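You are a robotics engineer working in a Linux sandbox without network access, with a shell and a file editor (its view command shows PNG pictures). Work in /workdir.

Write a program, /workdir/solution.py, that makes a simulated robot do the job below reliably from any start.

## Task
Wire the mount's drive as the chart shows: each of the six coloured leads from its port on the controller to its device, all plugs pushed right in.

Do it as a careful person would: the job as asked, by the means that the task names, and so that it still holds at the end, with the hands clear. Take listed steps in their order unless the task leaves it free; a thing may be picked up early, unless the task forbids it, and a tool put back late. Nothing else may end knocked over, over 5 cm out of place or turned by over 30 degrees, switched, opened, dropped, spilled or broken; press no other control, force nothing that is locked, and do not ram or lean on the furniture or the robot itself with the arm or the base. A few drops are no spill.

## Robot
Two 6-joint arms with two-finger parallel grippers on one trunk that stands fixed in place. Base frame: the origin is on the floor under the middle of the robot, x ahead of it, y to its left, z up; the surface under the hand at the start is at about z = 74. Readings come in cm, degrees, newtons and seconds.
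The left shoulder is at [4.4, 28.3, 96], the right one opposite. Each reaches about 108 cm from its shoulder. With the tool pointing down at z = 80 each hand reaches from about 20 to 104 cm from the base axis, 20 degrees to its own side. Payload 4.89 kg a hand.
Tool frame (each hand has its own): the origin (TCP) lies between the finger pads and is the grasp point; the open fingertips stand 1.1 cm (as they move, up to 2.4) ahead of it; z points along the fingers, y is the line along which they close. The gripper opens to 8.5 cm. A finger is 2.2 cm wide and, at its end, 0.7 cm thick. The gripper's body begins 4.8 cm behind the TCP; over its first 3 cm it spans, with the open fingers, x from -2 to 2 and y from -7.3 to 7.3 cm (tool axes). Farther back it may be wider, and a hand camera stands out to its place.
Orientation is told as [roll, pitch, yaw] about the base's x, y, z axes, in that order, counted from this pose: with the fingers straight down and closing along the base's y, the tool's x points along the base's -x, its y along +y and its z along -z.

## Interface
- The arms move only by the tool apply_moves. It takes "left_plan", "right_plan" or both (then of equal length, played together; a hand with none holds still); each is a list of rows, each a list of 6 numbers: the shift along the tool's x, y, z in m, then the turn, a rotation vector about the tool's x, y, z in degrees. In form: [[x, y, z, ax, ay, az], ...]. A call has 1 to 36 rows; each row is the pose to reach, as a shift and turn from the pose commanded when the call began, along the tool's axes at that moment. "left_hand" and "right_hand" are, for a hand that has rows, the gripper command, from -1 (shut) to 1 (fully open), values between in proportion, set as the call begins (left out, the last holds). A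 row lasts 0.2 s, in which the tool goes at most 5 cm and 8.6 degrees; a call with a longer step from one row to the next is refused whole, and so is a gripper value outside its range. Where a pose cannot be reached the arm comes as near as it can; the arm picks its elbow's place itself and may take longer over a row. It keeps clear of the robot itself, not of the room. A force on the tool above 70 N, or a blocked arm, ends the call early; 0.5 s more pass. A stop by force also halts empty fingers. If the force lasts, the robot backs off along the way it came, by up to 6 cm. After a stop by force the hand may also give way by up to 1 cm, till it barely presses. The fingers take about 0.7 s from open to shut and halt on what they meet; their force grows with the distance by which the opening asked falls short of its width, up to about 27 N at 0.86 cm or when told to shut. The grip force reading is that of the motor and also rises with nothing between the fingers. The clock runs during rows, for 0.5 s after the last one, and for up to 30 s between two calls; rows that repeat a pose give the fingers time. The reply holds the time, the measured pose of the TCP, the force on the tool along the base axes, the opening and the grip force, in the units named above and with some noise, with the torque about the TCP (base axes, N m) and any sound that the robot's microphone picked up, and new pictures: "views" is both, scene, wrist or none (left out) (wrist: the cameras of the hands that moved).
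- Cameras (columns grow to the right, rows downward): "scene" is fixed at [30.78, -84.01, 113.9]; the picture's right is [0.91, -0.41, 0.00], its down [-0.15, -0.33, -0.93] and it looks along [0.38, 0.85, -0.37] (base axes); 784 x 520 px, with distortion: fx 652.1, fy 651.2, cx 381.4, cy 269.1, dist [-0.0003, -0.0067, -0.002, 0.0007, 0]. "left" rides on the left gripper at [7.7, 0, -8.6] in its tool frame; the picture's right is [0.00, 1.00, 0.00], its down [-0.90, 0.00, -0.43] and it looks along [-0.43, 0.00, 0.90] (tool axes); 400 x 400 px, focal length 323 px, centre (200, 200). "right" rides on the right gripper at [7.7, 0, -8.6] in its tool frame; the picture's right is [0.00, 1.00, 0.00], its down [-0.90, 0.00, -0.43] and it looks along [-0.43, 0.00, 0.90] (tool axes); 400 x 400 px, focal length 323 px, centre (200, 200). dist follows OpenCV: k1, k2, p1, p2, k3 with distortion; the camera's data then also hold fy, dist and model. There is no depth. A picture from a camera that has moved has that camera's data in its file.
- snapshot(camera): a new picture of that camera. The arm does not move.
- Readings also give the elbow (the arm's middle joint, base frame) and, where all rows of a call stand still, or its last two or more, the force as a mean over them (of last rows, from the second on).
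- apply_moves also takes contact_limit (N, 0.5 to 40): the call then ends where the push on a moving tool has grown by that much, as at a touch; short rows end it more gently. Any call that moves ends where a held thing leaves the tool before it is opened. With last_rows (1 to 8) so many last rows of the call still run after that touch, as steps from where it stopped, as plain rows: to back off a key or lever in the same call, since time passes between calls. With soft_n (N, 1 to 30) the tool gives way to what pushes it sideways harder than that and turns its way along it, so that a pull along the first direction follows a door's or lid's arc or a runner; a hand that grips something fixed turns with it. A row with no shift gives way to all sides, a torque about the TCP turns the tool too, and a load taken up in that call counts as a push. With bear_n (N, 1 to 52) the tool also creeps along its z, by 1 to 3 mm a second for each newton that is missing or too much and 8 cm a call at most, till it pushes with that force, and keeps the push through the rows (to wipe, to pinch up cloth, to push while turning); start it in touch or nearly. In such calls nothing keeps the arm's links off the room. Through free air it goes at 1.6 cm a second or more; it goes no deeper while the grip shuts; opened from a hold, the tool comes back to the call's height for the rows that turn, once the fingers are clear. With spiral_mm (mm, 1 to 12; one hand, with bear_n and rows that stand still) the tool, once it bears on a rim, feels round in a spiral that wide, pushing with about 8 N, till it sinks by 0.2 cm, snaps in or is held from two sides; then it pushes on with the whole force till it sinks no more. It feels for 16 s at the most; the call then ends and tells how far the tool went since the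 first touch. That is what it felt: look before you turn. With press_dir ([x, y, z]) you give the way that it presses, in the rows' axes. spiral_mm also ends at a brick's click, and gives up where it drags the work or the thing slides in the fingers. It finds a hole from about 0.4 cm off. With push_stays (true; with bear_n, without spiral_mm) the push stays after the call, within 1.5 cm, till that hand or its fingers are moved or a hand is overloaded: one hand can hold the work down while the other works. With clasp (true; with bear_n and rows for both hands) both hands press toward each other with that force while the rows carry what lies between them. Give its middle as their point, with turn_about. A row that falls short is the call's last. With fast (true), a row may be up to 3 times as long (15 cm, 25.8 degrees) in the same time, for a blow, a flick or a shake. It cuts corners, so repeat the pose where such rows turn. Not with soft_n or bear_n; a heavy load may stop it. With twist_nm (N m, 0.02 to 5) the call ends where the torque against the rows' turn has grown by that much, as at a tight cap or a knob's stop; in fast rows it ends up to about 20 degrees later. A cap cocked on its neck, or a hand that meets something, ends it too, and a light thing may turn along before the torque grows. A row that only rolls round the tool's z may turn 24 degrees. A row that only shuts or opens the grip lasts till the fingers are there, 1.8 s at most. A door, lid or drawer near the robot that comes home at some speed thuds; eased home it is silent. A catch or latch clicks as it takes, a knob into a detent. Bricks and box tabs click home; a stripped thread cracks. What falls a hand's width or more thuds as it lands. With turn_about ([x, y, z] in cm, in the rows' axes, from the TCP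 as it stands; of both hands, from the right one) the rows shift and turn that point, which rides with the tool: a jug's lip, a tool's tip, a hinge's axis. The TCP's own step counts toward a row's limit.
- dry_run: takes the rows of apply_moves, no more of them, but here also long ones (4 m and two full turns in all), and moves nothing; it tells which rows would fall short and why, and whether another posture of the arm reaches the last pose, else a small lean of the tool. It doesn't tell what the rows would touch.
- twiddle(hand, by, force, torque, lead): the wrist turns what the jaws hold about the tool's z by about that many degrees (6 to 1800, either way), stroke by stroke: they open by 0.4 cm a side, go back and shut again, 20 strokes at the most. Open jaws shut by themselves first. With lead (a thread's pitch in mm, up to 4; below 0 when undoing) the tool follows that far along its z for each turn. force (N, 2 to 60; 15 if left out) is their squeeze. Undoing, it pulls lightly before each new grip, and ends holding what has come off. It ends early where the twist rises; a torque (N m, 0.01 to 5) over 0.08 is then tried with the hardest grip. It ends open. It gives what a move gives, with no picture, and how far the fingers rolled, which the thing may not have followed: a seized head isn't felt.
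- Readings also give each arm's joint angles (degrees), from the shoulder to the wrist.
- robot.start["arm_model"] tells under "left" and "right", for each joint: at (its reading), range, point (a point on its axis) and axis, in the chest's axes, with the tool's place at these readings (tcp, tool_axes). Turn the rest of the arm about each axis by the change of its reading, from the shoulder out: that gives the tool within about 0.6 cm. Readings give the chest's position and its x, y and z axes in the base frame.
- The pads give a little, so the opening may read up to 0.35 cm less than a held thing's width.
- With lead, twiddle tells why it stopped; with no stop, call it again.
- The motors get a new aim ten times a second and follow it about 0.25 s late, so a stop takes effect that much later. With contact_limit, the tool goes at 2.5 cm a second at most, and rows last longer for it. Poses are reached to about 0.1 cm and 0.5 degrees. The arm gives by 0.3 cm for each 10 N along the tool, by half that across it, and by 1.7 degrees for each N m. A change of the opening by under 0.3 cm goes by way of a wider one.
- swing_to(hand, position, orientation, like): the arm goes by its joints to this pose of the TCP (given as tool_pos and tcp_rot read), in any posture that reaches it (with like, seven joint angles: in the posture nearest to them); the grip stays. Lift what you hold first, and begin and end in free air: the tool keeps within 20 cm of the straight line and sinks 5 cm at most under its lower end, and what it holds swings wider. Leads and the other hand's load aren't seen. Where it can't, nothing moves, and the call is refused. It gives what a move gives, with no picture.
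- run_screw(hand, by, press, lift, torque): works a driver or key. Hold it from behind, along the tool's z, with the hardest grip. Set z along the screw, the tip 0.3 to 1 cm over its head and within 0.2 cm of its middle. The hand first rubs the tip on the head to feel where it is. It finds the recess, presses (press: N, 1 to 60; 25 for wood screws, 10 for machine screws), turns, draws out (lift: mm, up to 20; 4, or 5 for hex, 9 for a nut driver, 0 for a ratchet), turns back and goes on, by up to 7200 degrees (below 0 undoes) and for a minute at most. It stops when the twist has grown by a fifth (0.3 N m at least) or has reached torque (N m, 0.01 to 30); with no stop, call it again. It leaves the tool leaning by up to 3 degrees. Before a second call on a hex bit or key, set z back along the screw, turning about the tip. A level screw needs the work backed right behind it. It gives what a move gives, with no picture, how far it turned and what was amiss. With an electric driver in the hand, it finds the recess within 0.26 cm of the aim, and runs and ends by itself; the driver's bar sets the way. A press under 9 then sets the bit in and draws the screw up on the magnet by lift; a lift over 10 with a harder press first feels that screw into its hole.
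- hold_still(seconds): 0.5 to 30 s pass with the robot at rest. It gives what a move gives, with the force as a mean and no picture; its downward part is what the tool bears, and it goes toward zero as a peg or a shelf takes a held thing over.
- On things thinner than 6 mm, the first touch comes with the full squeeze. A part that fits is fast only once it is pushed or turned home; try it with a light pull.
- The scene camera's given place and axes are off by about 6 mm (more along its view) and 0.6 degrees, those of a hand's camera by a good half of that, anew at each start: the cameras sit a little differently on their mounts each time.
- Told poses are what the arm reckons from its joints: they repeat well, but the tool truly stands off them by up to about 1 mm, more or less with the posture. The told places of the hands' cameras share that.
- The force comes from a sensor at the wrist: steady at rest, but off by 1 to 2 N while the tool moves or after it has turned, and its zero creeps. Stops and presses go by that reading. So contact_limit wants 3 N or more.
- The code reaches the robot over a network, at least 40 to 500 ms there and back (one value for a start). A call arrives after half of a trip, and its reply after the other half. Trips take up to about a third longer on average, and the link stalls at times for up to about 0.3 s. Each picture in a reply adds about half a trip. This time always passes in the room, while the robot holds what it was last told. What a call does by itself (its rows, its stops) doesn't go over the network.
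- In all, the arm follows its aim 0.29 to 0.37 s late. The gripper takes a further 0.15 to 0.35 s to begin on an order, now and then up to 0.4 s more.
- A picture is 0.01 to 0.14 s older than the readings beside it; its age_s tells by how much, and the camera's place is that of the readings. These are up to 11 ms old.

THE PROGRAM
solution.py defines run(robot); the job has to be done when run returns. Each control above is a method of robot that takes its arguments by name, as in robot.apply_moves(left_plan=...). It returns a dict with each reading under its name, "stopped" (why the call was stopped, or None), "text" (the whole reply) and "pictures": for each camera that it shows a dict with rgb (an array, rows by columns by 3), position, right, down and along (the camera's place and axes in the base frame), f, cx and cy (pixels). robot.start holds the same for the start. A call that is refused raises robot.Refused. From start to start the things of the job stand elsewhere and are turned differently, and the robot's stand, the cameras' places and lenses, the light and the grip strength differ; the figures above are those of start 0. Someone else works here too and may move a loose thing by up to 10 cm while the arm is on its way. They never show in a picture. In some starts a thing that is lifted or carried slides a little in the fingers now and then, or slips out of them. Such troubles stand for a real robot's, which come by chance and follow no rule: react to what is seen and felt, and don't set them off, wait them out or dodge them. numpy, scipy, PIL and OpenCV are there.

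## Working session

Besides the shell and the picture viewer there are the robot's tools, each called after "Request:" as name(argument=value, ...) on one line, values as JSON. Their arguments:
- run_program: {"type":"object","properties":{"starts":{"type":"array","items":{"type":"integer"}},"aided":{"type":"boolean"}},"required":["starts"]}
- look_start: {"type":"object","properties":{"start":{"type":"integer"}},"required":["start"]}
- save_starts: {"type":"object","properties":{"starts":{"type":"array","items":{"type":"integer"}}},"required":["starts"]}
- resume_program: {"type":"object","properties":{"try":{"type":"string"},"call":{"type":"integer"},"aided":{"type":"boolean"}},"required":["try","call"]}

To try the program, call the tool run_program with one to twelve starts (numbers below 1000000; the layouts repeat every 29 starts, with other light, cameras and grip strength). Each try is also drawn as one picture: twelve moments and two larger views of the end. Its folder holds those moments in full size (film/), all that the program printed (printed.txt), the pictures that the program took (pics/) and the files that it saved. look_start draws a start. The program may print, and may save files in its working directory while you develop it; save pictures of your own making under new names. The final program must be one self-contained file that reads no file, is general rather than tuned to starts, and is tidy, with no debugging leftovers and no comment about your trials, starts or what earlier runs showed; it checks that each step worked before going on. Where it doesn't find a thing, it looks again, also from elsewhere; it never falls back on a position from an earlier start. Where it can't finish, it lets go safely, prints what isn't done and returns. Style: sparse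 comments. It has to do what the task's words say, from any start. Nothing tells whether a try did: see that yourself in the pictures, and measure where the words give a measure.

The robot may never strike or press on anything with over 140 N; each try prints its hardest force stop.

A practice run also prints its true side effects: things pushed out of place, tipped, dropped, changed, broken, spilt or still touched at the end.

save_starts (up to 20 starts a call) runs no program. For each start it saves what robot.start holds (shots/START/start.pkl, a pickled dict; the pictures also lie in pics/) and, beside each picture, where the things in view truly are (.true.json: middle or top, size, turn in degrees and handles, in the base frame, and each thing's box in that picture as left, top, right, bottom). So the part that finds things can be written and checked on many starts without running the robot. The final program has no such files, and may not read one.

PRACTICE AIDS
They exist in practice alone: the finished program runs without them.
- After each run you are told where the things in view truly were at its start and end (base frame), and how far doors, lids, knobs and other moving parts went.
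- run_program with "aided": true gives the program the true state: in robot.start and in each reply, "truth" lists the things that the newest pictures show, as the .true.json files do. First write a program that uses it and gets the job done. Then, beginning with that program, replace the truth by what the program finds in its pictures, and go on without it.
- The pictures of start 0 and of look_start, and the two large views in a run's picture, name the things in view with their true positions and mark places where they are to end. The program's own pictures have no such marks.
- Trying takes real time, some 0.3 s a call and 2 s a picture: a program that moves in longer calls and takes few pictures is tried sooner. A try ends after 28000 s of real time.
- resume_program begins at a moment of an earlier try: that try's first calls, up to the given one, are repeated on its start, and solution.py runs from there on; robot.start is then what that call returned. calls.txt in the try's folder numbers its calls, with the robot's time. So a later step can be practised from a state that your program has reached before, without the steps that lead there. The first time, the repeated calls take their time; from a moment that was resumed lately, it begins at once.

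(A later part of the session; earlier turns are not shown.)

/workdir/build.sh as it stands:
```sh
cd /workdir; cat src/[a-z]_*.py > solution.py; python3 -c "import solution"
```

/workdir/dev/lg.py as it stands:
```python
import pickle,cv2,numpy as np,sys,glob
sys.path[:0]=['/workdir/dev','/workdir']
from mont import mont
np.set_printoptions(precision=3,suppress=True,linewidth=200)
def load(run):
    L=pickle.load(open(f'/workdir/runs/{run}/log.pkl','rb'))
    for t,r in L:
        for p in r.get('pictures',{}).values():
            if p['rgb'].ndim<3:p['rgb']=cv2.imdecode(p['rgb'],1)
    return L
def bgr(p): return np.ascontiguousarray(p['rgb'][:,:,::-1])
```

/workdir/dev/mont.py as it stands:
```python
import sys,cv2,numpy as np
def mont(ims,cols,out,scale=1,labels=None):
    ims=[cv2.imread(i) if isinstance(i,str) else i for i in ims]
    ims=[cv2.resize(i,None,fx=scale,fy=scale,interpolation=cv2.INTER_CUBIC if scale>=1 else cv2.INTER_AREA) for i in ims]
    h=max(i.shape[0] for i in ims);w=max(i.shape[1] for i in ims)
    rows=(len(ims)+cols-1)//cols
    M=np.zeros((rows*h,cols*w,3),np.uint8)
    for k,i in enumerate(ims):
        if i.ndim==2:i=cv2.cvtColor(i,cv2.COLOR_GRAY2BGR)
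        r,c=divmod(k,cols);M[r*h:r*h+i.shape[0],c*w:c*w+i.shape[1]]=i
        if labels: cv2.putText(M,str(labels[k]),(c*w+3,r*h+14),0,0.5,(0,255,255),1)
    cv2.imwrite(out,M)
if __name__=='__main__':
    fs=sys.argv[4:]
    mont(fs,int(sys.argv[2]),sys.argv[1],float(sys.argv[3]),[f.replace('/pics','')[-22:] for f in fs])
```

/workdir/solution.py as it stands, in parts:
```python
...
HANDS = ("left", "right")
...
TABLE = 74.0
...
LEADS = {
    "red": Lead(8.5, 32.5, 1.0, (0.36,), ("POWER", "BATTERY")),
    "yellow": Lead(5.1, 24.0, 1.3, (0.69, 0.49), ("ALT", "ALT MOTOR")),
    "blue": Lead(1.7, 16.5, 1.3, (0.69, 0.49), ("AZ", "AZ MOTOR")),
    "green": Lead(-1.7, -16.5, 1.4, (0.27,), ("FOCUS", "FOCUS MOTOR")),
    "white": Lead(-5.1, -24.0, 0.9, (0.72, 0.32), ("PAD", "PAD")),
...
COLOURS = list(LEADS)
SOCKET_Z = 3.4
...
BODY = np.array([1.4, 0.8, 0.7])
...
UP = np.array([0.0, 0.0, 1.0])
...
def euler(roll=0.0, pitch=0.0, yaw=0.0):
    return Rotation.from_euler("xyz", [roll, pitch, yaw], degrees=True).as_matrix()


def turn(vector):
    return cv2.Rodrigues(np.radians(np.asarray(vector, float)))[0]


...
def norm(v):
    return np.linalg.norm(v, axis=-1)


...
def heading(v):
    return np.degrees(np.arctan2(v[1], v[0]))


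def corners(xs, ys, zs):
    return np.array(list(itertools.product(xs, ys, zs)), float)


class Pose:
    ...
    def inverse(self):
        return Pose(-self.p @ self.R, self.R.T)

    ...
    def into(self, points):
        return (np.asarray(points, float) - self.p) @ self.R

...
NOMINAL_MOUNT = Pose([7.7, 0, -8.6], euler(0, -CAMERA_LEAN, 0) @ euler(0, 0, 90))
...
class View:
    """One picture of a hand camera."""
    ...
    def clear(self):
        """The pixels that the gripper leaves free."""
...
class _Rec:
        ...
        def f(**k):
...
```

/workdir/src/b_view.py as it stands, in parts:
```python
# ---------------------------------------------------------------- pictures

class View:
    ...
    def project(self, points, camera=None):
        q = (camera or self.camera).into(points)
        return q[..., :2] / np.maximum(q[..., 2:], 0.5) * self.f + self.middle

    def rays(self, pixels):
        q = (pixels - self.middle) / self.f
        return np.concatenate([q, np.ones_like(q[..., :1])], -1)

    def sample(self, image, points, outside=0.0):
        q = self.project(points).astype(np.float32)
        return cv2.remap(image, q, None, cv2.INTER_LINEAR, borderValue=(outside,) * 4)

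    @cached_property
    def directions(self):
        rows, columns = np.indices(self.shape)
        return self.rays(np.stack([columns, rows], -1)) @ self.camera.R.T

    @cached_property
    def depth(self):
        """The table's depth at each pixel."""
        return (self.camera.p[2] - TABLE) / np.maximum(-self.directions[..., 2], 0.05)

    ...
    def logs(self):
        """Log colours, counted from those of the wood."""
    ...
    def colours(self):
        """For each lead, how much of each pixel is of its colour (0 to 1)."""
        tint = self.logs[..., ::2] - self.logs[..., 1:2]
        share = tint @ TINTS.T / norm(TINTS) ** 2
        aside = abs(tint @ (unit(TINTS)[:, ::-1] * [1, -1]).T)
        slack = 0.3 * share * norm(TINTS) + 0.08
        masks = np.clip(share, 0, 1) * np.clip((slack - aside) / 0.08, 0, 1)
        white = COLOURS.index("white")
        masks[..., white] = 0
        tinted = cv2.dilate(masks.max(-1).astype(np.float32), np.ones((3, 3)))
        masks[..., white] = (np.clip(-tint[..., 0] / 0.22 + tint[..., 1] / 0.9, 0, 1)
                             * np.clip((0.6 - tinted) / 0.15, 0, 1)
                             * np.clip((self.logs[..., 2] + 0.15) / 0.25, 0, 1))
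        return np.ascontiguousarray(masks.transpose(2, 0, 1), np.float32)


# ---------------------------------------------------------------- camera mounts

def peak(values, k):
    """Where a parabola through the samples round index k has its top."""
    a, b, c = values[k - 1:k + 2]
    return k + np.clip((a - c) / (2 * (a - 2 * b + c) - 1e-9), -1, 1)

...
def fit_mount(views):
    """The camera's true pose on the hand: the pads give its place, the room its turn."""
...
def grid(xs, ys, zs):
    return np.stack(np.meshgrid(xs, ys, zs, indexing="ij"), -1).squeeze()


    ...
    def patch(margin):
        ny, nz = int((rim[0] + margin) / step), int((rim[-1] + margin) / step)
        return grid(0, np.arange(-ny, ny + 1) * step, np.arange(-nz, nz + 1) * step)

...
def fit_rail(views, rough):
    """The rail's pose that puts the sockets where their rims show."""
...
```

Request:
run_program(starts=[3,5,17,19], aided=true)

```text
start 3: the program ran to its end; ended at 57 s after 24 calls; force stops 0; side effects: none; picture: runs/007_start3/film.png
truly, at the start (base frame, cm): red lead middle [63.2, 3.8, 74.4]; red plug middle [74.8, 6.8, 74.7], turned -92.0 degrees; red plug middle [74.1, -1.3, 74.7], turned -100.0 degrees; yellow lead middle [68.0, 31.1, 74.3]; yellow plug middle [79.4, 27.6, 74.7], turned -123.0 degrees; yellow plug middle [76.0, 22.2, 74.7], turned -123.0 degrees; blue lead middle [73.1, -14.7, 74.3]; blue plug middle [83.1, -8.2, 74.7], turned -73.0 degrees; blue plug middle [85.0, -14.4, 74.7], turned -73.0 degrees; green lead middle [71.3, -1.9, 74.3]; green plug middle [81.3, 3.9, 74.7], turned -83.0 degrees; green plug middle [83.7, -2.4, 74.7], turned -76.0 degrees; white lead middle [73.0, -32.8, 74.3]; white plug middle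 [84.6, -34.1, 74.7], turned -112.0 degrees; white plug middle [82.2, -40.0, 74.7], turned -112.0 degrees; purple lead middle [64.5, -26.4, 74.4]
truly, at the end (base frame, cm): red lead middle [63.2, 3.8, 74.4]; red plug middle [74.8, 6.8, 74.7], turned -92.0 degrees; red plug middle [74.1, -1.3, 74.7], turned -100.0 degrees; yellow lead middle [68.0, 31.1, 74.3]; yellow plug middle [79.4, 27.6, 74.7], turned -123.0 degrees; yellow plug middle [76.0, 22.2, 74.7], turned -123.0 degrees; blue lead middle [73.1, -14.7, 74.3]; blue plug middle [83.1, -8.2, 74.7], turned -73.0 degrees; blue plug middle [85.0, -14.4, 74.7], turned -73.0 degrees; green lead middle [71.3, -1.9, 74.3]; green plug middle [81.3, 3.9, 74.7], turned -83.0 degrees; green plug middle [83.7, -2.4, 74.7], turned -76.0 degrees; white lead middle [73.0, -32.8, 74.3]; white plug middle [84.6, -34.1, 74.7], turned -112.0 degrees; white plug middle [82.2, -40.0, 74.7], turned -112.0 degrees; purple lead middle [64.5, -26.4, 74.4]

start 5: the program ran to its end; ended at 52 s after 24 calls; force stops 0; side effects: none; picture: runs/007_start5/film.png
truly, at the start (base frame, cm): red lead middle [65.6, 9.9, 74.4]; red plug middle [76.8, 13.1, 74.7], turned -91.0 degrees; red plug middle [76.8, 6.7, 74.7], turned -91.0 degrees; yellow lead middle [58.1, 16.0, 74.3]; yellow plug middle [69.6, 18.9, 74.7], turned -91.0 degrees; yellow plug middle [69.5, 12.5, 74.7], turned -91.0 degrees; blue lead middle [65.5, -15.5, 74.8]; blue plug middle [75.2, -9.2, 74.7], turned -69.0 degrees; blue plug middle [77.4, -15.2, 74.7], turned -69.0 degrees; green lead middle [64.8, 0.0, 74.3]; green plug middle [76.6, 2.0, 74.7], turned -96.0 degrees; green plug middle [75.9, -4.4, 74.7], turned -96.0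 degrees; white lead middle [62.4, -38.8, 74.3]; white plug middle [73.0, -33.8, 74.7], turned -81.0 degrees; white plug middle [74.0, -40.1, 74.7], turned -81.0 degrees; purple lead middle [57.2, -15.6, 74.3]
truly, at the end (base frame, cm): red lead middle [65.6, 9.9, 74.4]; red plug middle [76.8, 13.1, 74.7], turned -91.0 degrees; red plug middle [76.8, 6.7, 74.7], turned -91.0 degrees; yellow lead middle [58.1, 16.0, 74.3]; yellow plug middle [69.6, 18.9, 74.7], turned -91.0 degrees; yellow plug middle [69.5, 12.5, 74.7], turned -91.0 degrees; blue lead middle [65.5, -15.5, 74.8]; blue plug middle [75.2, -9.2, 74.7], turned -69.0 degrees; blue plug middle [77.4, -15.2, 74.7], turned -69.0 degrees; green lead middle [64.8, 0.0, 74.3]; green plug middle [76.6, 2.0, 74.7], turned -96.0 degrees; green plug middle [75.9, -4.4, 74.7], turned -96.0 degrees; white lead middle [62.4, -38.8, 74.3]; white plug middle [73.0, -33.8, 74.7], turned -81.0 degrees; white plug middle [74.0, -40.1, 74.7], turned -81.0 degrees; purple lead middle [57.2, -15.6, 74.3]

start 17: the program ran to its end; ended at 60 s after 24 calls; force stops 0; side effects: none; picture: runs/007_start17/film.png
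truly, at the start (base frame, cm): red lead middle [56.0, 9.5, 74.5]; red plug middle [65.4, 16.7, 74.8], turned -67.0 degrees; red plug middle [67.6, 10.2, 74.7], turned -71.0 degrees; yellow lead middle [60.9, 28.2, 74.3]; yellow plug middle [72.7, 29.9, 74.7], turned -97.0 degrees; yellow plug middle [71.9, 23.6, 74.7], turned -97.0 degrees; blue lead middle [63.4, -12.9, 74.3]; blue plug middle [74.4, -8.4, 74.7], turned -83.0 degrees; blue plug middle [75.2, -14.7, 74.7], turned -83.0 degrees; green lead middle [63.2, 10.1, 74.4]; green plug middle [75.0, 11.2, 74.7], turned -98.0 degrees; green plug middle [74.1, 4.9, 74.7], turned -97.0 degrees; white lead middle [51.1, -36.8, 74.3]; white plug middle [61.4, -31.2, 74.7], turned -77.0 degrees; white plug middle [62.8, -37.5, 74.7], turned -77.0 degrees; purple lead middle [57.0, -28.2, 74.3]
truly, at the end (base frame, cm): red lead middle [56.0, 9.5, 74.5]; red plug middle [65.4, 16.7, 74.8], turned -67.0 degrees; red plug middle [67.6, 10.2, 74.7], turned -71.0 degrees; yellow lead middle [60.9, 28.2, 74.3]; yellow plug middle [72.7, 29.9, 74.7], turned -97.0 degrees; yellow plug middle [71.9, 23.6, 74.7], turned -97.0 degrees; blue lead middle [63.4, -12.9, 74.3]; blue plug middle [74.4, -8.4, 74.7], turned -83.0 degrees; blue plug middle [75.2, -14.7, 74.7], turned -83.0 degrees; green lead middle [63.2, 10.1, 74.4]; green plug middle [75.0, 11.2, 74.7], turned -98.0 degrees; green plug middle [74.1, 4.9, 74.7], turned -97.0 degrees; white lead middle [51.1, -36.8, 74.3]; white plug middle [61.4, -31.2, 74.7], turned -77.0 degrees; purple lead middle [57.0, -28.2, 74.3]; purple plug middle [67.0, -22.0, 74.7], turned -70.0 degrees

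start 19: the program ran to its end; ended at 52 s after 24 calls; force stops 0; side effects: none; picture: runs/007_start19/film.png
truly, at the start (base frame, cm): red lead middle [62.3, 1.4, 74.3]; red plug middle [71.8, 8.4, 74.7], turned -65.0 degrees; red plug middle [72.2, 5.8, 74.7], turned -48.0 degrees; yellow lead middle [73.1, 28.0, 74.3]; yellow plug middle [85.0, 27.7, 74.7], turned -107.0 degrees; yellow plug middle [83.1, 21.6, 74.7], turned -107.0 degrees; blue lead middle [68.4, -19.1, 74.3]; blue plug middle [77.9, -12.0, 74.7], turned -69.0 degrees; blue plug middle [80.2, -18.0, 74.7], turned -70.0 degrees; green lead middle [73.0, -3.0, 74.3]; green plug middle [84.0, 1.5, 74.7], turned -84.0 degrees; green plug middle [84.9, -4.9, 74.7], turned -83.0 degrees; white lead middle [64.1, -44.0, 74.3]; white plug middle [73.5, -37.0, 74.7], turned -69.0 degrees; white plug middle [75.8, -42.9, 74.7], turned -69.0 degrees; purple lead middle [70.9, -21.8, 74.4]
truly, at the end (base frame, cm): red lead middle [62.3, 1.4, 74.3]; red plug middle [71.8, 8.4, 74.7], turned -65.0 degrees; red plug middle [72.2, 5.8, 74.7], turned -48.0 degrees; yellow lead middle [73.1, 28.0, 74.3]; yellow plug middle [85.0, 27.7, 74.7], turned -107.0 degrees; yellow plug middle [83.1, 21.6, 74.7], turned -107.0 degrees; blue lead middle [68.4, -19.1, 74.3]; blue plug middle [77.9, -12.0, 74.7], turned -69.0 degrees; blue plug middle [80.2, -18.0, 74.7], turned -70.0 degrees; green lead middle [73.0, -3.0, 74.3]; green plug middle [84.0, 1.5, 74.7], turned -84.0 degrees; green plug middle [84.9, -4.9, 74.7], turned -83.0 degrees; white lead middle [64.1, -44.0, 74.3]; white plug middle [73.5, -37.0, 74.7], turned -69.0 degrees; white plug middle [75.8, -42.9, 74.7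], turned -69.0 degrees; purple lead middle [70.9, -21.8, 74.4]
```

```bash
cd /workdir; cat runs/007_start3/log.txt; for s in 5 17 19; do grep -v -E "'text'" runs/007_start$s/log.txt; done; python3 - <<'E'
import sys; sys.path.insert(0,'dev')
from lg import *
import solution as S
PAL=np.array([(0,0,255),(0,255,255),(255,80,0),(0,200,0),(255,255,255),(255,0,180)])
ims=[]
for s,ks in((5,(0,2)),(17,(0,2)),(19,(0,3))):
    L=load(f'007_start{s}');R=[r for t,r in L if 'survey' in t]
    vs=[S.View(R[k],h,S.NOMINAL_MOUNT) for k in ks for h in S.HANDS]
    ims+=[v.rgb[...,::-1] for v in vs]+[np.where(v.clear[...,None],np.einsum('khw,kc->hwc',v.colours,PAL).clip(0,255),v.rgb[...,::-1]).astype(np.uint8) for v in vs]
mont([np.ascontiguousarray(i[:340]) for i in ims],4,'v/a.png',.9)
E
```

```text
[3] rough [90.12 -6.   74.  ] 0.000 0.779
[13] mount left [ 7.4  -0.14 -8.54  0.24  0.23  0.28] 3026 0.128 0.143
[13] mount right [ 8.03 -0.21 -8.48  0.01  0.42 -0.2 ] 2686 0.129 0.081
[18] rail left [89.42 -6.   74.07] [-0.04  0.   -0.07] [-0.71  0.    0.07] 12 0.167 0.724
[18]  by socket {-1.7: [0.0, -0.2], 1.7: [0.1, -0.3], 5.1: [-0.1, 0.3], 8.5: [-0.0, 0.3], 16.5: [-0.1, 0.3], 24.0: [-0.1, -0.2], 32.5: [0.1, 0.0]}
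[18] rail right [89.45 -6.01 74.  ] [0.02 0.   0.01] [-0.68 -0.01 -0.  ] 12 0.113 0.398
[18]  by socket {-32.5: [-0.1, -0.1], -24.0: [-0.2, -0.0], -16.5: [-0.2, 0.1], -8.5: [0.2, -0.0], -5.1: [0.2, 0.0], -1.7: [0.3, -0.1], 1.7: [0.2, 0.0]}
[23] {'stopped': None, 'text': 'left hand would fall short: row 1 (row 1: joint 3 at its end (1 is at the shoulder); short by 17.7 cm and 3.0 degrees; no clear posture reaches the last pose from here)', 'left hand would fall short': 'row 1 (row 1: joint 3 at its end (1 is at the shoulder); short by 17.7 cm and 3.0 degrees; no clear posture reaches the last pose from here)', 'truth': [{'name': 'red lead', 'centre': [63.2, 3.8, 74.4], 'corners': [[55.8, 2.6, 74.2], [72.0, -0.9, 74.8], [72.6, 6.9, 74.7], [56.9, 7.0, 74.2]], 'top_z': 74.8}, {'name': 'red plug', 'centre': [74.8, 6.8, 74.7], 'size': [1.6, 1.4, 4.8], 'yaw': -92.0, 'tilt': 90, 'foot_top_z': [74.0, 75.4]}, {'name': 'red plug', 'centre': [74.1, -1.3, 74.7], 'size': [1.6, 1.4, 4.8], 'yaw': -100.0, 'tilt': 88, 'foot_top_z': [74.0, 75.5]}, {'name': 'yellow lead', 'centre': [68.0, 31.1, 74.3], 'corners': [[60.9, 33.4, 74.2], [74.0, 23.4, 74.7], [77.4, 28.8, 74.7], [63.4, 36.6, 74.2]], 'top_z': 74.7}, {'name': 'yellow plug', 'centre': [79.4, 27.6, 74.7], 'size': [1.6, 1.4, 5.1], 'yaw': -123.0, 'tilt': 90, 'foot_top_z': [74.0, 75.4]}, {'name': 'yellow plug', 'centre': [76.0, 22.2, 74.7], 'size': [1.6, 1.4, 5.1], 'yaw': -123.0, 'tilt': 90, 'foot_top_z': [74.0, 75.4]}, {'name': 'blue lead', 'centre': [73.1, -14.7, 74.3], 'corners': [[66.2, -14.3, 74.2], [67.5, -19.2, 74.2], [82.8, -15.0, 74.7], [80.9, -8.9, 74.7]], 'top_z': 74.7}, {'name': 'blue plug', 'centre': [83.1, -8.2, 74.7], 'size': [1.6, 1.4, 5.1], 'yaw': -73.0, 'tilt': 90, 'foot_top_z': [74.0, 75.4]}, {'name': 'blue plug', 'centre':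 [85.0, -14.4, 74.7], 'size': [1.6, 1.4, 5.1], 'yaw': -73.0, 'tilt': 90, 'foot_top_z': [74.0, 75.4]}, {'name': 'green lead', 'centre': [71.3, -1.9, 74.3], 'corners': [[63.9, -1.8, 74.2], [65.4, -6.3, 74.2], [81.3, -3.0, 74.7], [78.9, 3.6, 74.7]], 'top_z': 74.7}, {'name': 'green plug', 'centre': [81.3, 3.9, 74.7], 'size': [1.6, 1.4, 5.2], 'yaw': -83.0, 'tilt': 90, 'foot_top_z': [74.0, 75.4]}, {'name': 'green plug', 'centre': [83.7, -2.4, 74.7], 'size': [1.6, 1.4, 5.2], 'yaw': -76.0, 'tilt': 90, 'foot_top_z': [74.0, 75.4]}, {'name': 'white lead', 'centre': [73.0, -32.8, 74.3], 'corners': [[65.5, -32.4, 74.2], [80.2, -39.2, 74.7], [82.6, -33.3, 74.7], [67.3, -28.1, 74.2]], 'top_z': 74.7}, {'name': 'white plug', 'centre': [84.6, -34.1, 74.7], 'size': [1.6, 1.4, 4.7], 'yaw': -112.0, 'tilt': 90, 'foot_top_z': [74.0, 75.4]}, {'name': 'white plug', 'centre': [82.2, -40.0, 74.7], 'size': [1.6, 1.4, 4.7], 'yaw': -112.0, 'tilt': 90, 'foot_top_z': [74.0, 75.4]}, {'name': 'purple lead', 'centre': [64.5, -26.4, 74.4], 'corners': [[57.1, -26.9, 74.2], [58.1, -30.5, 74.3], [73.4, -26.4, 74.8], [72.6, -20.3, 74.7]], 'top_z': 74.8}], 'pictures': {}}
[24] {'stopped': None, 'text': 'every row is in reach', 'every row is in reach': '', 'truth': [{'name': 'red lead', 'centre': [63.2, 3.8, 74.4], 'corners': [[55.8, 2.6, 74.2], [72.0, -0.9, 74.8], [72.6, 6.9, 74.7], [56.9, 7.0, 74.2]], 'top_z': 74.8}, {'name': 'red plug', 'centre': [74.8, 6.8, 74.7], 'size': [1.6, 1.4, 4.8], 'yaw': -92.0, 'tilt': 90, 'foot_top_z': [74.0, 75.4]}, {'name': 'red plug', 'centre': [74.1, -1.3, 74.7], 'size': [1.6, 1.4, 4.8], 'yaw': -100.0, 'tilt': 88, 'foot_top_z': [74.0, 75.5]}, {'name': 'yellow lead', 'centre': [68.0, 31.1, 74.3], 'corners': [[60.9, 33.4, 74.2], [74.0, 23.4, 74.7], [77.4, 28.8, 74.7], [63.4, 36.6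, 74.2]], 'top_z': 74.7}, {'name': 'yellow plug', 'centre': [79.4, 27.6, 74.7], 'size': [1.6, 1.4, 5.1], 'yaw': -123.0, 'tilt': 90, 'foot_top_z': [74.0, 75.4]}, {'name': 'yellow plug', 'centre': [76.0, 22.2, 74.7], 'size': [1.6, 1.4, 5.1], 'yaw': -123.0, 'tilt': 90, 'foot_top_z': [74.0, 75.4]}, {'name': 'blue lead', 'centre': [73.1, -14.7, 74.3], 'corners': [[66.2, -14.3, 74.2], [67.5, -19.2, 74.2], [82.8, -15.0, 74.7], [80.9, -8.9, 74.7]], 'top_z': 74.7}, {'name': 'blue plug', 'centre': [83.1, -8.2, 74.7], 'size': [1.6, 1.4, 5.1], 'yaw': -73.0, 'tilt': 90, 'foot_top_z': [74.0, 75.4]}, {'name': 'blue plug', 'centre': [85.0, -14.4, 74.7], 'size': [1.6, 1.4, 5.1], 'yaw': -73.0, 'tilt': 90, 'foot_top_z': [74.0, 75.4]}, {'name': 'green lead', 'centre': [71.3, -1.9, 74.3], 'corners': [[63.9, -1.8, 74.2], [65.4, -6.3, 74.2], [81.3, -3.0, 74.7], [78.9, 3.6, 74.7]], 'top_z': 74.7}, {'name': 'green plug', 'centre': [81.3, 3.9, 74.7], 'size': [1.6, 1.4, 5.2], 'yaw': -83.0, 'tilt': 90, 'foot_top_z': [74.0, 75.4]}, {'name': 'green plug', 'centre': [83.7, -2.4, 74.7], 'size': [1.6, 1.4, 5.2], 'yaw': -76.0, 'tilt': 90, 'foot_top_z': [74.0, 75.4]}, {'name': 'white lead', 'centre': [73.0, -32.8, 74.3], 'corners': [[65.5, -32.4, 74.2], [80.2, -39.2, 74.7], [82.6, -33.3, 74.7], [67.3, -28.1, 74.2]], 'top_z': 74.7}, {'name': 'white plug', 'centre': [84.6, -34.1, 74.7], 'size': [1.6, 1.4, 4.7], 'yaw': -112.0, 'tilt': 90, 'foot_top_z': [74.0, 75.4]}, {'name': 'white plug', 'centre': [82.2, -40.0, 74.7], 'size': [1.6, 1.4, 4.7], 'yaw': -112.0, 'tilt': 90, 'foot_top_z': [74.0, 75.4]}, {'name': 'purple lead', 'centre': [64.5, -26.4, 74.4], 'corners': [[57.1, -26.9, 74.2], [58.1, -30.5, 74.3], [73.4, -26.4, 74.8], [72.6, -20.3, 74.7]], 'top_z': 74.8}], 'pictures': {}}
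[24] real 55.257 cpu 2.899
[3] rough [84.62 -6.   74.  ] 0.000 0.789
[13] mount left [ 7.83 -0.13 -8.32 -0.29  0.16  0.11] 4018 0.114 0.074
[13] mount right [ 8.11  0.24 -8.45 -0.34  0.03  0.44] 1096 0.171 0.090
[18] rail left [84.47 -5.96 74.02] [-0.08 -0.    0.03] [-0.16  0.04  0.02] 13 0.169 0.381
[18]  by socket {-5.1: [-0.0, -0.4], -1.7: [-0.0, -0.1], 1.7: [0.1, 0.0], 5.1: [0.0, 0.1], 8.5: [0.0, 0.2], 16.5: [-0.1, 0.0], 24.0: [0.1, -0.1], 32.5: [0.0, -0.0]}
[18] rail right [84.41 -5.98 74.  ] [0.01 0.   0.06] [-0.21  0.02 -0.  ] 14 0.122 0.440
[18]  by socket {-32.5: [-0.1, 0.0], -24.0: [0.2, -0.0], -16.5: [0.1, -0.1], -8.5: [-0.1, 0.1], -5.1: [-0.1, -0.0], -1.7: [-0.1, 0.1], 1.7: [-0.0, -0.1], 5.1: [-0.0, 0.1]}
[24] real 49.159 cpu 2.876
[3] rough [79.74 -5.86 74.  ] 1.000 0.626
[13] mount left [ 7.7   0.34 -9.2  -0.23  0.15  0.3 ] 1202 0.107 0.112
[13] mount right [ 7.92  0.1  -8.78  0.36 -0.26 -0.14] 3118 0.133 0.100
[18] rail left [79.49 -5.92 74.03] [ 0.03 -0.   -0.02] [-0.24 -0.06  0.03] 14 0.153 0.516
[18]  by socket {-5.1: [-0.0, 0.1], -1.7: [0.1, -0.0], 1.7: [0.0, 0.0], 5.1: [0.0, 0.1], 8.5: [-0.0, -0.1], 16.5: [0.2, -0.2], 24.0: [-0.0, -0.2], 32.5: [-0.4, 0.3]}
[18] rail right [79.47 -5.92 73.95] [ 0.03 -0.   -0.04] [-0.27 -0.06 -0.05] 14 0.132 0.930
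[18]  by socket {-32.5: [-0.2, -0.3], -24.0: [-0.1, -0.1], -16.5: [-0.0, -0.1], -8.5: [0.1, 0.4], -5.1: [0.1, 0.2], -1.7: [0.1, -0.0], 1.7: [0.0, -0.3], 5.1: [-0.1, -0.4]}
[24] real 56.013 cpu 2.903
[3] rough [ 89.12 -11.25  74.  ] 0.000 0.758
[13] mount left [ 7.64  0.12 -8.72 -0.01  0.09 -0.36] 1179 0.178 0.108
[13] mount right [ 7.75 -0.14 -8.76 -0.43  0.6   0.11] 3817 0.151 0.179
[18] rail left [ 89.43 -10.98  74.01] [-0.04 -0.    0.03] [0.3  0.27 0.01] 14 0.105 0.378
[18]  by socket {-5.1: [-0.1, 0.0], -1.7: [-0.1, -0.1], 1.7: [-0.1, -0.1], 5.1: [0.0, 0.0], 8.5: [-0.0, -0.0], 16.5: [0.1, 0.2], 24.0: [0.1, 0.0], 32.5: [-0.1, -0.1]}
[18] rail right [ 89.37 -10.99  73.93] [-0.06  0.   -0.07] [ 0.25  0.26 -0.07] 14 0.202 0.654
[18]  by socket {-32.5: [-0.4, -0.1], -24.0: [-0.2, -0.1], -16.5: [-0.1, 0.2], -8.5: [0.2, -0.1], -5.1: [0.2, 0.1], -1.7: [0.2, -0.3], 1.7: [0.1, -0.1], 5.1: [0.0, 0.2]}
[24] real 49.244 cpu 2.978
```

View /workdir/v/a.png

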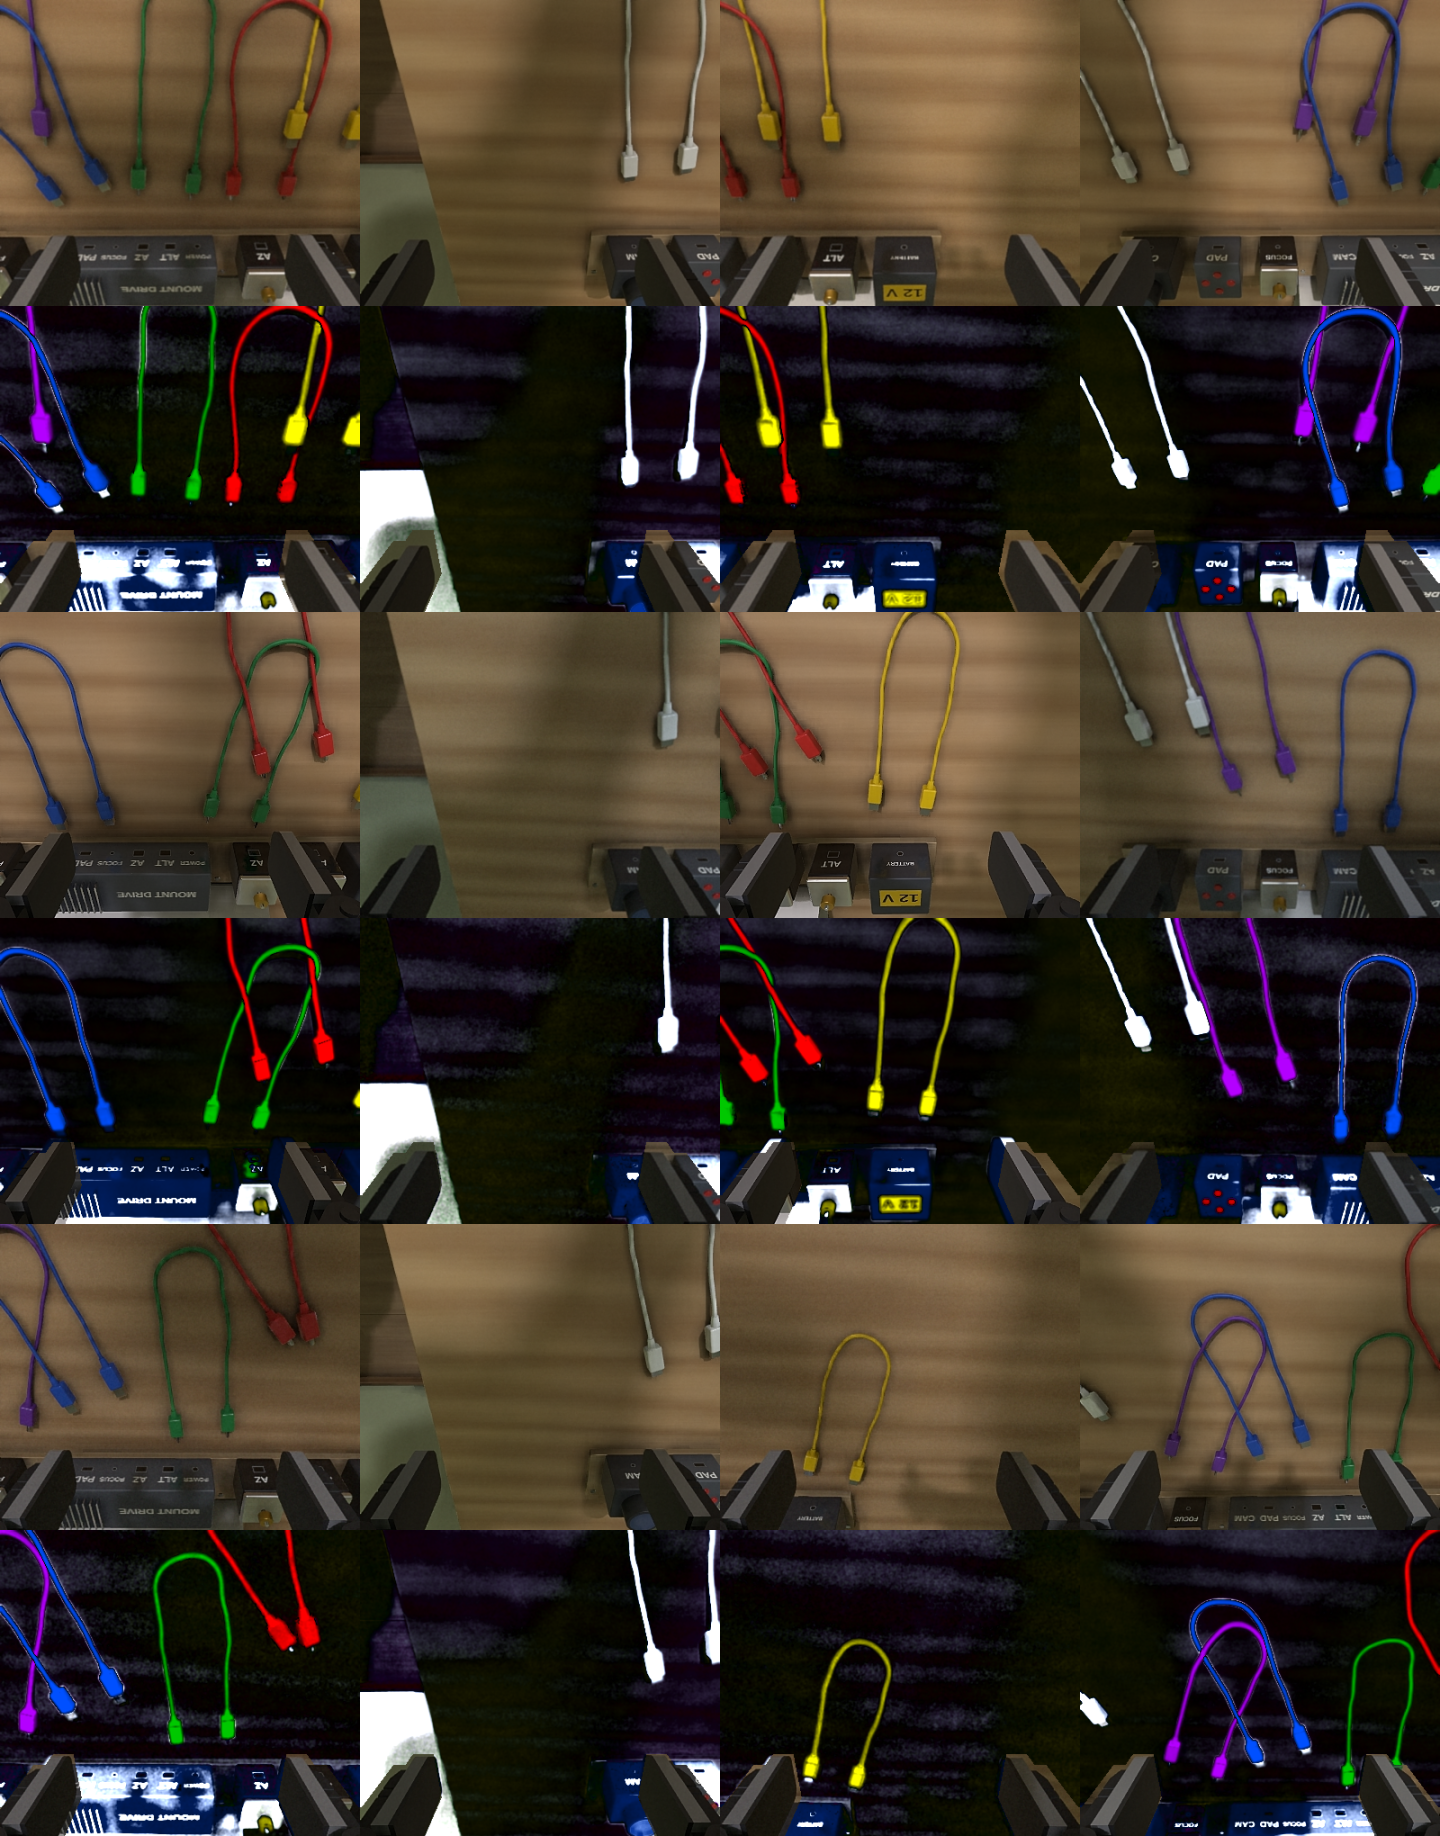

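```bash
cd /workdir/src; python3 - <<'E'
s=open('b_view.py').read()
a=s.index("        white = COLOURS.index");b=s.index("# ------",a)
s=s[:a]+'''        white = COLOURS.index("white")
        masks[..., white] = 0
        tinted = cv2.dilate(masks.max(-1).astype(np.float32), np.ones((3, 3)))
        # White differs little from wood and from the grey boxes in tint, so it must also be
        # narrow and brighter than what lies round it.
        size = int(np.clip(2.8 * self.f / (self.camera.p[2] - TABLE - 1), 25, 75))
        bright = cv2.morphologyEx(self.logs[..., 1:].mean(-1), cv2.MORPH_TOPHAT, np.ones((size, size)))
        masks[..., white] = (np.clip(-tint[..., 0] / 0.24 + tint[..., 1] / 1.2, 0, 1)
                             * np.clip((0.65 - tinted) / 0.2, 0, 1)
                             * np.clip(bright / 0.35, 0, 1) * np.clip((self.logs[..., 2] + 0.2) / 0.3, 0, 1))
        masks = np.clip((masks - 0.25) / 0.5, 0, 1)
        return np.ascontiguousarray(masks.transpose(2, 0, 1), np.float32)


'''+s[b:]
a=s.index("    @cached_property\n    def depth");b=s.index("    @cached_property\n    def clear")
s=s[:a]+'''    def before(self, rail):
        """The free pixels that show what lies before the rail, up to just over the sockets."""
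        eye, rays = rail.into(self.camera.p), self.directions @ rail.R
        return self.clear & (rays[..., 0] * (eye[2] - SOCKET_Z - 0.9) < rays[..., 2] * eye[0])

'''+s[b:]
open('b_view.py','w').write(s)
E
cat > c_leads.py <<'E'
# ---------------------------------------------------------------- leads and plugs

Plug = namedtuple("Plug", "colour pose")


class Scene:
    """The leads within a box on the rail's frame, carved from several views.

    points: for each colour, points on the middle of its cable and plugs. plugs: their rough poses.
    """

    def __init__(self, views, rail, low, high, step):
        self.views, self.rail = views, rail
        xs, ys = np.arange(low[0], min(high[0], -0.2), step), np.arange(low[1], high[1], step)
        zs = np.arange(-0.6, 6.5, 0.2)
        cells = grid(xs, ys, 0)
        self.points, self.plugs = {}, []
        for colour, solid in zip(COLOURS, self.carve(xs, ys, zs)):
            filled = solid.max(-1) > 0.45
            labels, _ = ndimage.label(filled, np.ones((3, 3)))
            filled &= np.bincount(labels.ravel())[labels] * step ** 2 > 0.25
            weights = solid[filled] ** 3
            self.points[colour] = rail.out(cells[filled] + np.outer(weights @ zs / weights.sum(1), UP))
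            bulk = ndimage.gaussian_filter(solid, (0.5 / step, 0.5 / step, 2.5), mode="constant", truncate=2.5)
            top = bulk.max(-1)
            found = []
            for _ in range(5):
                i, j = np.unravel_index(top.argmax(), top.shape)
                if top[i, j] < 0.33:
                    break
                pose, score = self.match_plug(colour, rail.out([xs[i], ys[j], max(zs[bulk[i, j].argmax()], BODY[2])]))
                found.append((score, pose, top[i, j]))
                top[(abs(pose.into(rail.out(cells))[..., :2] + [0.3, 0]) < [2.8, 1.3]).all(-1)] = 0
            found.sort(key=lambda f: -f[0])
            self.found = getattr(self, "found", []) + [(colour,) + f for f in found]  # DEV
            self.plugs += [Plug(colour, pose) for score, pose, _ in found[:2] if score > 0.35]

    def carve(self, xs, ys, zs):
        shape = (len(zs), len(xs), len(ys))
        sums, hull = np.zeros((2, *shape, 4), np.uint16), np.full(shape, 255, np.uint8)
        for view in self.views:
            valid = view.before(self.rail)
            anything = np.where(valid, view.colours.sum(0).clip(0, 1), 1)
            layers = (255 * np.dstack([*(view.colours * valid), valid, anything])).astype(np.uint8)
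            first, second = layers[..., :4].copy(), layers[..., 4:].copy()
            lens = np.array([[view.f, 0, view.middle[0]], [0, view.f, view.middle[1]], [0, 0, 1]])
            frame = view.camera.inverse() @ self.rail
            for k, z in enumerate(zs):
                plane = lens @ np.c_[frame.R[:, 1::-1] * (xs[1] - xs[0]), frame.out([xs[0], ys[0], z])]
                warp = dict(M=plane, dsize=shape[:0:-1], flags=cv2.INTER_LINEAR | cv2.WARP_INVERSE_MAP)
                sums[0, k] += cv2.warpPerspective(first, **warp)
                rest = cv2.warpPerspective(second, borderValue=(0, 0, 0, 255), **warp)
                sums[1, k] += rest
                np.minimum(hull[k], rest[..., 3], out=hull[k])
        seen = sums[1, ..., 2].astype(np.float32)
        weight = np.where(seen > 500, np.minimum(hull / np.float32(160), 1) / np.maximum(seen, 1), 0)
        for n in range(len(COLOURS)):
            yield (sums[n // 4, ..., n % 4] * weight).transpose(1, 2, 0)

    def match_plug(self, colour, near):
        """The level pose near a point that looks most like a plug with its cable, and how much."""
        body, tail = corners((-1, 0, 1), (-0.5, 0, 0.5), (0,)), corners((-2, -2.5, -3, -3.5), (0,), (0,))
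        beside = np.vstack([corners((-1, 0, 1), (-1.3, 1.3), (0,)), corners((-2.8,), (-0.8, 0.8), (0,)),
                            corners((2.4,), (-0.5, 0.5), (0.3,)), corners((3, 3.5), (0,), (0,))])
        turns = np.array([euler(yaw=yaw) for yaw in range(0, 360, 6)])
        places = near + corners(*[np.arange(-0.6, 0.7, 0.2)] * 2, (0,))
        probes = np.vstack([body, tail, beside]) @ turns.transpose(0, 2, 1)
        probes = (probes[:, None] + places[:, None]).reshape(len(turns) * len(places), -1, 3)
        seen = np.array([v.sample(v.before(self.rail).astype(np.float32), probes) for v in self.views]) > 0.9
        own = np.array([v.sample(v.colours[COLOURS.index(colour)], probes) for v in self.views])
        mean, least = (own * seen).sum(0) / np.maximum(seen.sum(0), 1), np.where(seen, own, 1).min(0)
        n, m = len(body), len(body) + len(tail)
        scores = (mean[:, :n].mean(1) * (0.4 + 0.6 * mean[:, n:m].mean(1))
                  - 0.5 * (least[:, m:] * seen.any(0)[:, m:]).mean(1) - 0.3 * mean[:, m:].mean(1))
        a, b = divmod(scores.argmax(), len(places))
        return Pose(places[b], turns[a]), scores.max()


def plug_outline(view, pose, pixels):
    """Each pixel's distance outside the plug's outline (body, sleeve and the cable's start)."""
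    rounding = 0.18
    scale = view.f / view.camera.into(pose.out([[0, 0, 0], [-1.5, 0, 0], [-2.15, 0, 0], [-3, 0, 0]]))[:, 2]
    inner = view.project(pose.out(corners((-1, 1), (-1, 1), (-1, 1)) * (BODY - rounding)))
    a = inner[cv2.convexHull(inner.astype(np.float32), returnPoints=False).ravel()]
    tail = view.project(pose.out([[-1.5, 0, 0], [-2.15, 0, 0], [-3, 0, 0]]))
    n = len(a)
    edges = np.vstack([np.roll(a, -1, 0) - a, np.diff(tail, axis=0)])
    starts = np.vstack([a, tail[:2]])
    du, dv = pixels[:, :1] - starts[:, 0], pixels[:, 1:] - starts[:, 1]
    along = np.clip((du * edges[:, 0] + dv * edges[:, 1]) / ((edges ** 2).sum(1) + 1e-9), 0, 1)
    away = np.hypot(du - along * edges[:, 0], dv - along * edges[:, 1])
    inside = (dv * edges[:, 0] - du * edges[:, 1])[:, :n].min(1) > 0
    return np.min([np.where(inside, -1, 1) * away[:, :n].min(1) - rounding * scale[0],
                   away[:, n] - (0.37 - 0.07 * along[:, n]) * scale[1],
                   away[:, n + 1] - 0.2 * scale[3]], 0)


def fit_plug(views, colour, start, slack):
    """The pose whose outline fits the views best, and the misfit. slack: how far it is likely to
    lie from start, along and about the plug's axes; zero keeps that fixed."""
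    slack = np.array(slack, float)
    free = slack > 0
    patches = []
    for view in views:
        own = view.colours[COLOURS.index(colour)]
        scale = view.f / view.camera.into(start.p)[2]
        u, v = view.project(start.p).astype(int)
        steps = np.arange(-int(4 * scale), int(4 * scale), 2)
        pixels = grid(u + steps, v + steps, 0).reshape(-1, 3)[:, :2]
        pixels = pixels[((pixels >= 0) & (pixels < view.shape[::-1])).all(1)]
        if len(pixels):
            pixels = pixels[plug_outline(view, start, pixels) < 0.7 * scale]
            rows, columns = pixels[:, 1], pixels[:, 0]
            others = [m for c, m in zip(COLOURS, view.colours) if c != colour]
            hidden = cv2.dilate(np.max(others, 0), np.ones((5, 5))) > 0.7
            use = (view.clear & ~hidden)[rows, columns]
            patches.append((view, pixels[use], own[rows, columns][use]))
    count = sum(len(patch[1]) for patch in patches)
    if count < 100:
        return start, 1.0

    def pose(x):
        change = np.zeros(6)
        change[free] = x[1:] * slack[free]
        return start @ Pose(change[:3], turn(change[3:]))

    def errors(x):
        at = pose(x)
        return np.concatenate([0.5 - 0.5 * np.tanh((plug_outline(view, at, pixels) - 0.5 * x[0]) / 1.2) - own
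                               for view, pixels, own in patches] + [0.3 * x])

    fit = least_squares(errors, np.zeros(free.sum() + 1), loss="soft_l1", f_scale=0.4, max_nfev=25, ftol=1e-4)
    fit_plug.bias = 0.5 * fit.x[0]  # DEV
    return pose(fit.x), float(np.mean(fit.fun[:count] ** 2))


E
sh ../build.sh; cd ../dev; cat > tool.py <<'E'
from lg import *
import solution as S, re, time
from solution import *
PAL=np.array([(0,0,255),(0,220,220),(255,80,0),(0,200,0),(255,255,255),(255,0,180)])
def setup(run):
    L=load(run)
    cal=[r for t,r in L if t.endswith('calibrate')][-10:]
    old=S.debug;S.debug=lambda *a:None
    try:
        M,RL=pickle.load(open(f'/workdir/runs/{run}/cal.pkl','rb'))
    except Exception:
        M={h:fit_mount([View(r,h,NOMINAL_MOUNT) for r in cal]) for h in HANDS}
        txt=open(f'/workdir/runs/{run}/log.txt').read()
        rough=Pose(np.array(re.search(r'rail left \[(.*?)\]',txt).group(1).split(),float))
        RL={h:fit_rail([View(r,h,M[h]) for t,r in L if t.endswith('locate_sockets')],rough) for h in HANDS}
        pickle.dump((M,RL),open(f'/workdir/runs/{run}/cal.pkl','wb'))
    S.debug=old
    return L,M,RL
def vw(L,M,ks): return [View(L[k][1],h,M[h]) for k in ks for h in HANDS if h in L[k][1]['pictures']]
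def maskim(v): return np.ascontiguousarray(np.where(v.clear[...,None],np.einsum('khw,kc->hwc',v.colours,PAL).clip(0,255),v.rgb[...,::-1]).astype(np.uint8))
def topview(sc,k=7):
    im=np.zeros((45*k,112*k,3),np.uint8)+50
    def px(p): q=sc.rail.into(p);return (int((56-q[1])*k),int((1-q[0])*k))
    al=[(p[2],c,p) for c in range(6) for p in sc.points[COLOURS[c]]]
    for z,c,p in sorted(al,key=lambda a:a[0]): cv2.circle(im,px(p),1,[int(x) for x in PAL[c]*(1 if z>74.5 else .6)],-1)
    for p in sc.plugs:
        cv2.polylines(im,[np.array([px(q) for q in p.pose.out([[-1.4,.8,0],[1.4,.8,0],[2.6,0,0],[1.4,-.8,0],[-1.4,-.8,0]])])],True,(0,0,0) ,1)
    return im
def truth(r):
    out=[]
    for t in r.get('truth',[]):
        if 'plug' in t['name']:
            c=t['name'].split()[0];R=euler(yaw=t['yaw']+90)
            out.append((c,Pose(np.array(t['centre'])-R[:,0]*(LEADS[c].tip-1)/2,R),t))
    return out
E
cat > t.py <<'E'
from tool import *
ims=[]
for s in(3,5,17,19):
    L,M,RL=setup(f'007_start{s}')
    ks=[k for k,(t,r) in enumerate(L) if 'survey' in t]
    t0=time.time();sc=Scene(vw(L,M,ks),RL['left'],(-42,-55),(0,55),.25);print(s,time.time()-t0)
    T=sum([truth(L[k][1]) for k in ks],[])
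    o=[]
    for c,score,p,top in sc.found:
        t=min([t for t in T if t[0]==c] or T,key=lambda t:norm(t[1].p-p.p))[1]
        e=t.into(p.p)
        o.append(f"{c[0]} {score:.2f}/{top:.2f} "+(f"{e.round(1)} {heading(t.R.T@p.R[:,0]):.0f}" if norm(e)<2 else f'FALSE{sc.rail.into(p.p).round()}'))
    print('; '.join(o)); print([np.percentile(p[:,2],[5,25,50]).round(2).tolist() for p in sc.points.values()])
    ims.append(topview(sc))
mont(ims,2,'../v/a.png')
E
python3 t.py
```

```text
3 1.2153618335723877
r 0.99/0.83 [ 0.2 -0.1  0.2] -2; r 0.90/0.79 [ 0.2 -0.   0.4] 2; y 0.93/0.90 [0.2 0.1 0. ] 3; y 0.90/0.90 [0.2 0.  0. ] -3; b 0.96/0.80 [0.  0.  0.2] 1; b 0.94/0.80 [0.2 0.1 0.2] 1; g 0.96/0.82 [ 0.3 -0.1  0.2] -1; g 0.92/0.80 [ 0.3 -0.1  0.4] -2; w 1.00/0.87 [0.3 0.1 0.2] 4; w 0.99/0.85 [0.2 0.2 0.2] 4; w 0.45/0.33 FALSE[-1.  4.  4.]; p 1.00/0.88 FALSE[-14. -20.   1.]; p 1.00/0.89 FALSE[-15. -14.   1.]
[[74.15, 74.37, 74.67], [73.72, 74.19, 74.45], [74.02, 74.34, 74.72], [73.94, 74.2, 74.61], [74.18, 74.69, 77.62], [74.19, 74.4, 74.73]]
5 1.1687123775482178
r 0.96/0.76 [-0.4  0.1  0.1] 1; r 0.90/0.80 [0.1 0.1 0.3] 1; y 0.96/0.89 [0.3 0.  0.1] 1; y 0.93/0.85 [0.2 0.1 0.1] 1; b 0.98/0.81 [ 0.2 -0.   0.1] -3; b 0.97/0.84 [ 0.1 -0.   0.1] -3; g 0.94/0.81 [ 0.2 -0.1  0.1] 0; g 0.90/0.83 [0.2 0.  0.3] 0; w 1.00/0.77 [-0.  -0.1  0.4] -3; w 1.00/0.89 [ 0.2 -0.1  0.2] -3; p 1.00/0.87 FALSE[-16.  -8.   1.]; p 0.69/0.84 FALSE[-16. -14.   1.]
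[[73.97, 74.31, 74.68], [73.86, 74.36, 74.7], [74.04, 74.56, 74.82], [73.91, 74.22, 74.54], [74.23, 74.39, 74.73], [73.97, 74.42, 74.77]]
17 1.2023720741271973
r 1.00/0.85 [-0.3  0.   0.1] -1; r 0.98/0.85 [0.1 0.1 0.2] 1; y 0.91/0.84 [0.4 0.  0.4] 1; y 0.88/0.84 [ 0.2 -0.   0.3] 1; b 0.98/0.82 [0.3 0.  0.1] -1; b 0.95/0.83 [0.4 0.2 0.1] -1; g 0.98/0.80 [0.3 0.1 0.1] 2; g 0.92/0.84 [ 0.2 -0.   0.3] 1; w 1.00/0.90 [-0.  0.  0.] -1; w 1.00/0.89 [0.3 0.2 0.1] -1; p 1.00/0.88 FALSE[-12. -16.   1.]; p 0.99/0.88 FALSE[-10. -22.   1.]
[[74.16, 74.6, 74.82], [73.96, 74.23, 74.52], [73.94, 74.3, 74.69], [74.0, 74.31, 74.78], [74.04, 74.42, 74.68], [73.76, 74.12, 74.36]]
19 1.183060884475708
r 0.97/0.86 [-0.5  0.1  0.1] -0; r 0.93/0.87 [0.1 0.  0.3] -1; r 0.52/0.47 FALSE[-20.  17.   6.]; y 0.92/0.90 [ 0.3 -0.1 -0. ] -1; y 0.88/0.87 [ 0.1 -0.1  0.3] -1; y 0.60/0.33 [ 0.9  0.4 -0. ] 11; y 0.52/0.38 FALSE[-9. 33.  3.]; b 1.00/0.84 [ 0.3 -0.   0.1] -2; b 0.96/0.83 [-0.4  0.2  0.1] 3; g 0.95/0.83 [-0.3 -0.   0.1] -1; g 0.95/0.83 [0.3 0.  0.1] -0; w 1.00/0.89 [-0.2 -0.   0.1] -3; w 1.00/0.88 [ 0.  -0.   0.1] -3; p 0.98/0.86 FALSE[-10. -18.   1.]; p 0.96/0.85 FALSE[ -7. -12.   1.]
[[74.01, 74.3, 74.79], [73.69, 74.12, 74.42], [74.12, 74.3, 74.62], [73.9, 74.14, 74.52], [74.25, 74.62, 74.96], [73.88, 74.19, 74.53]]
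```

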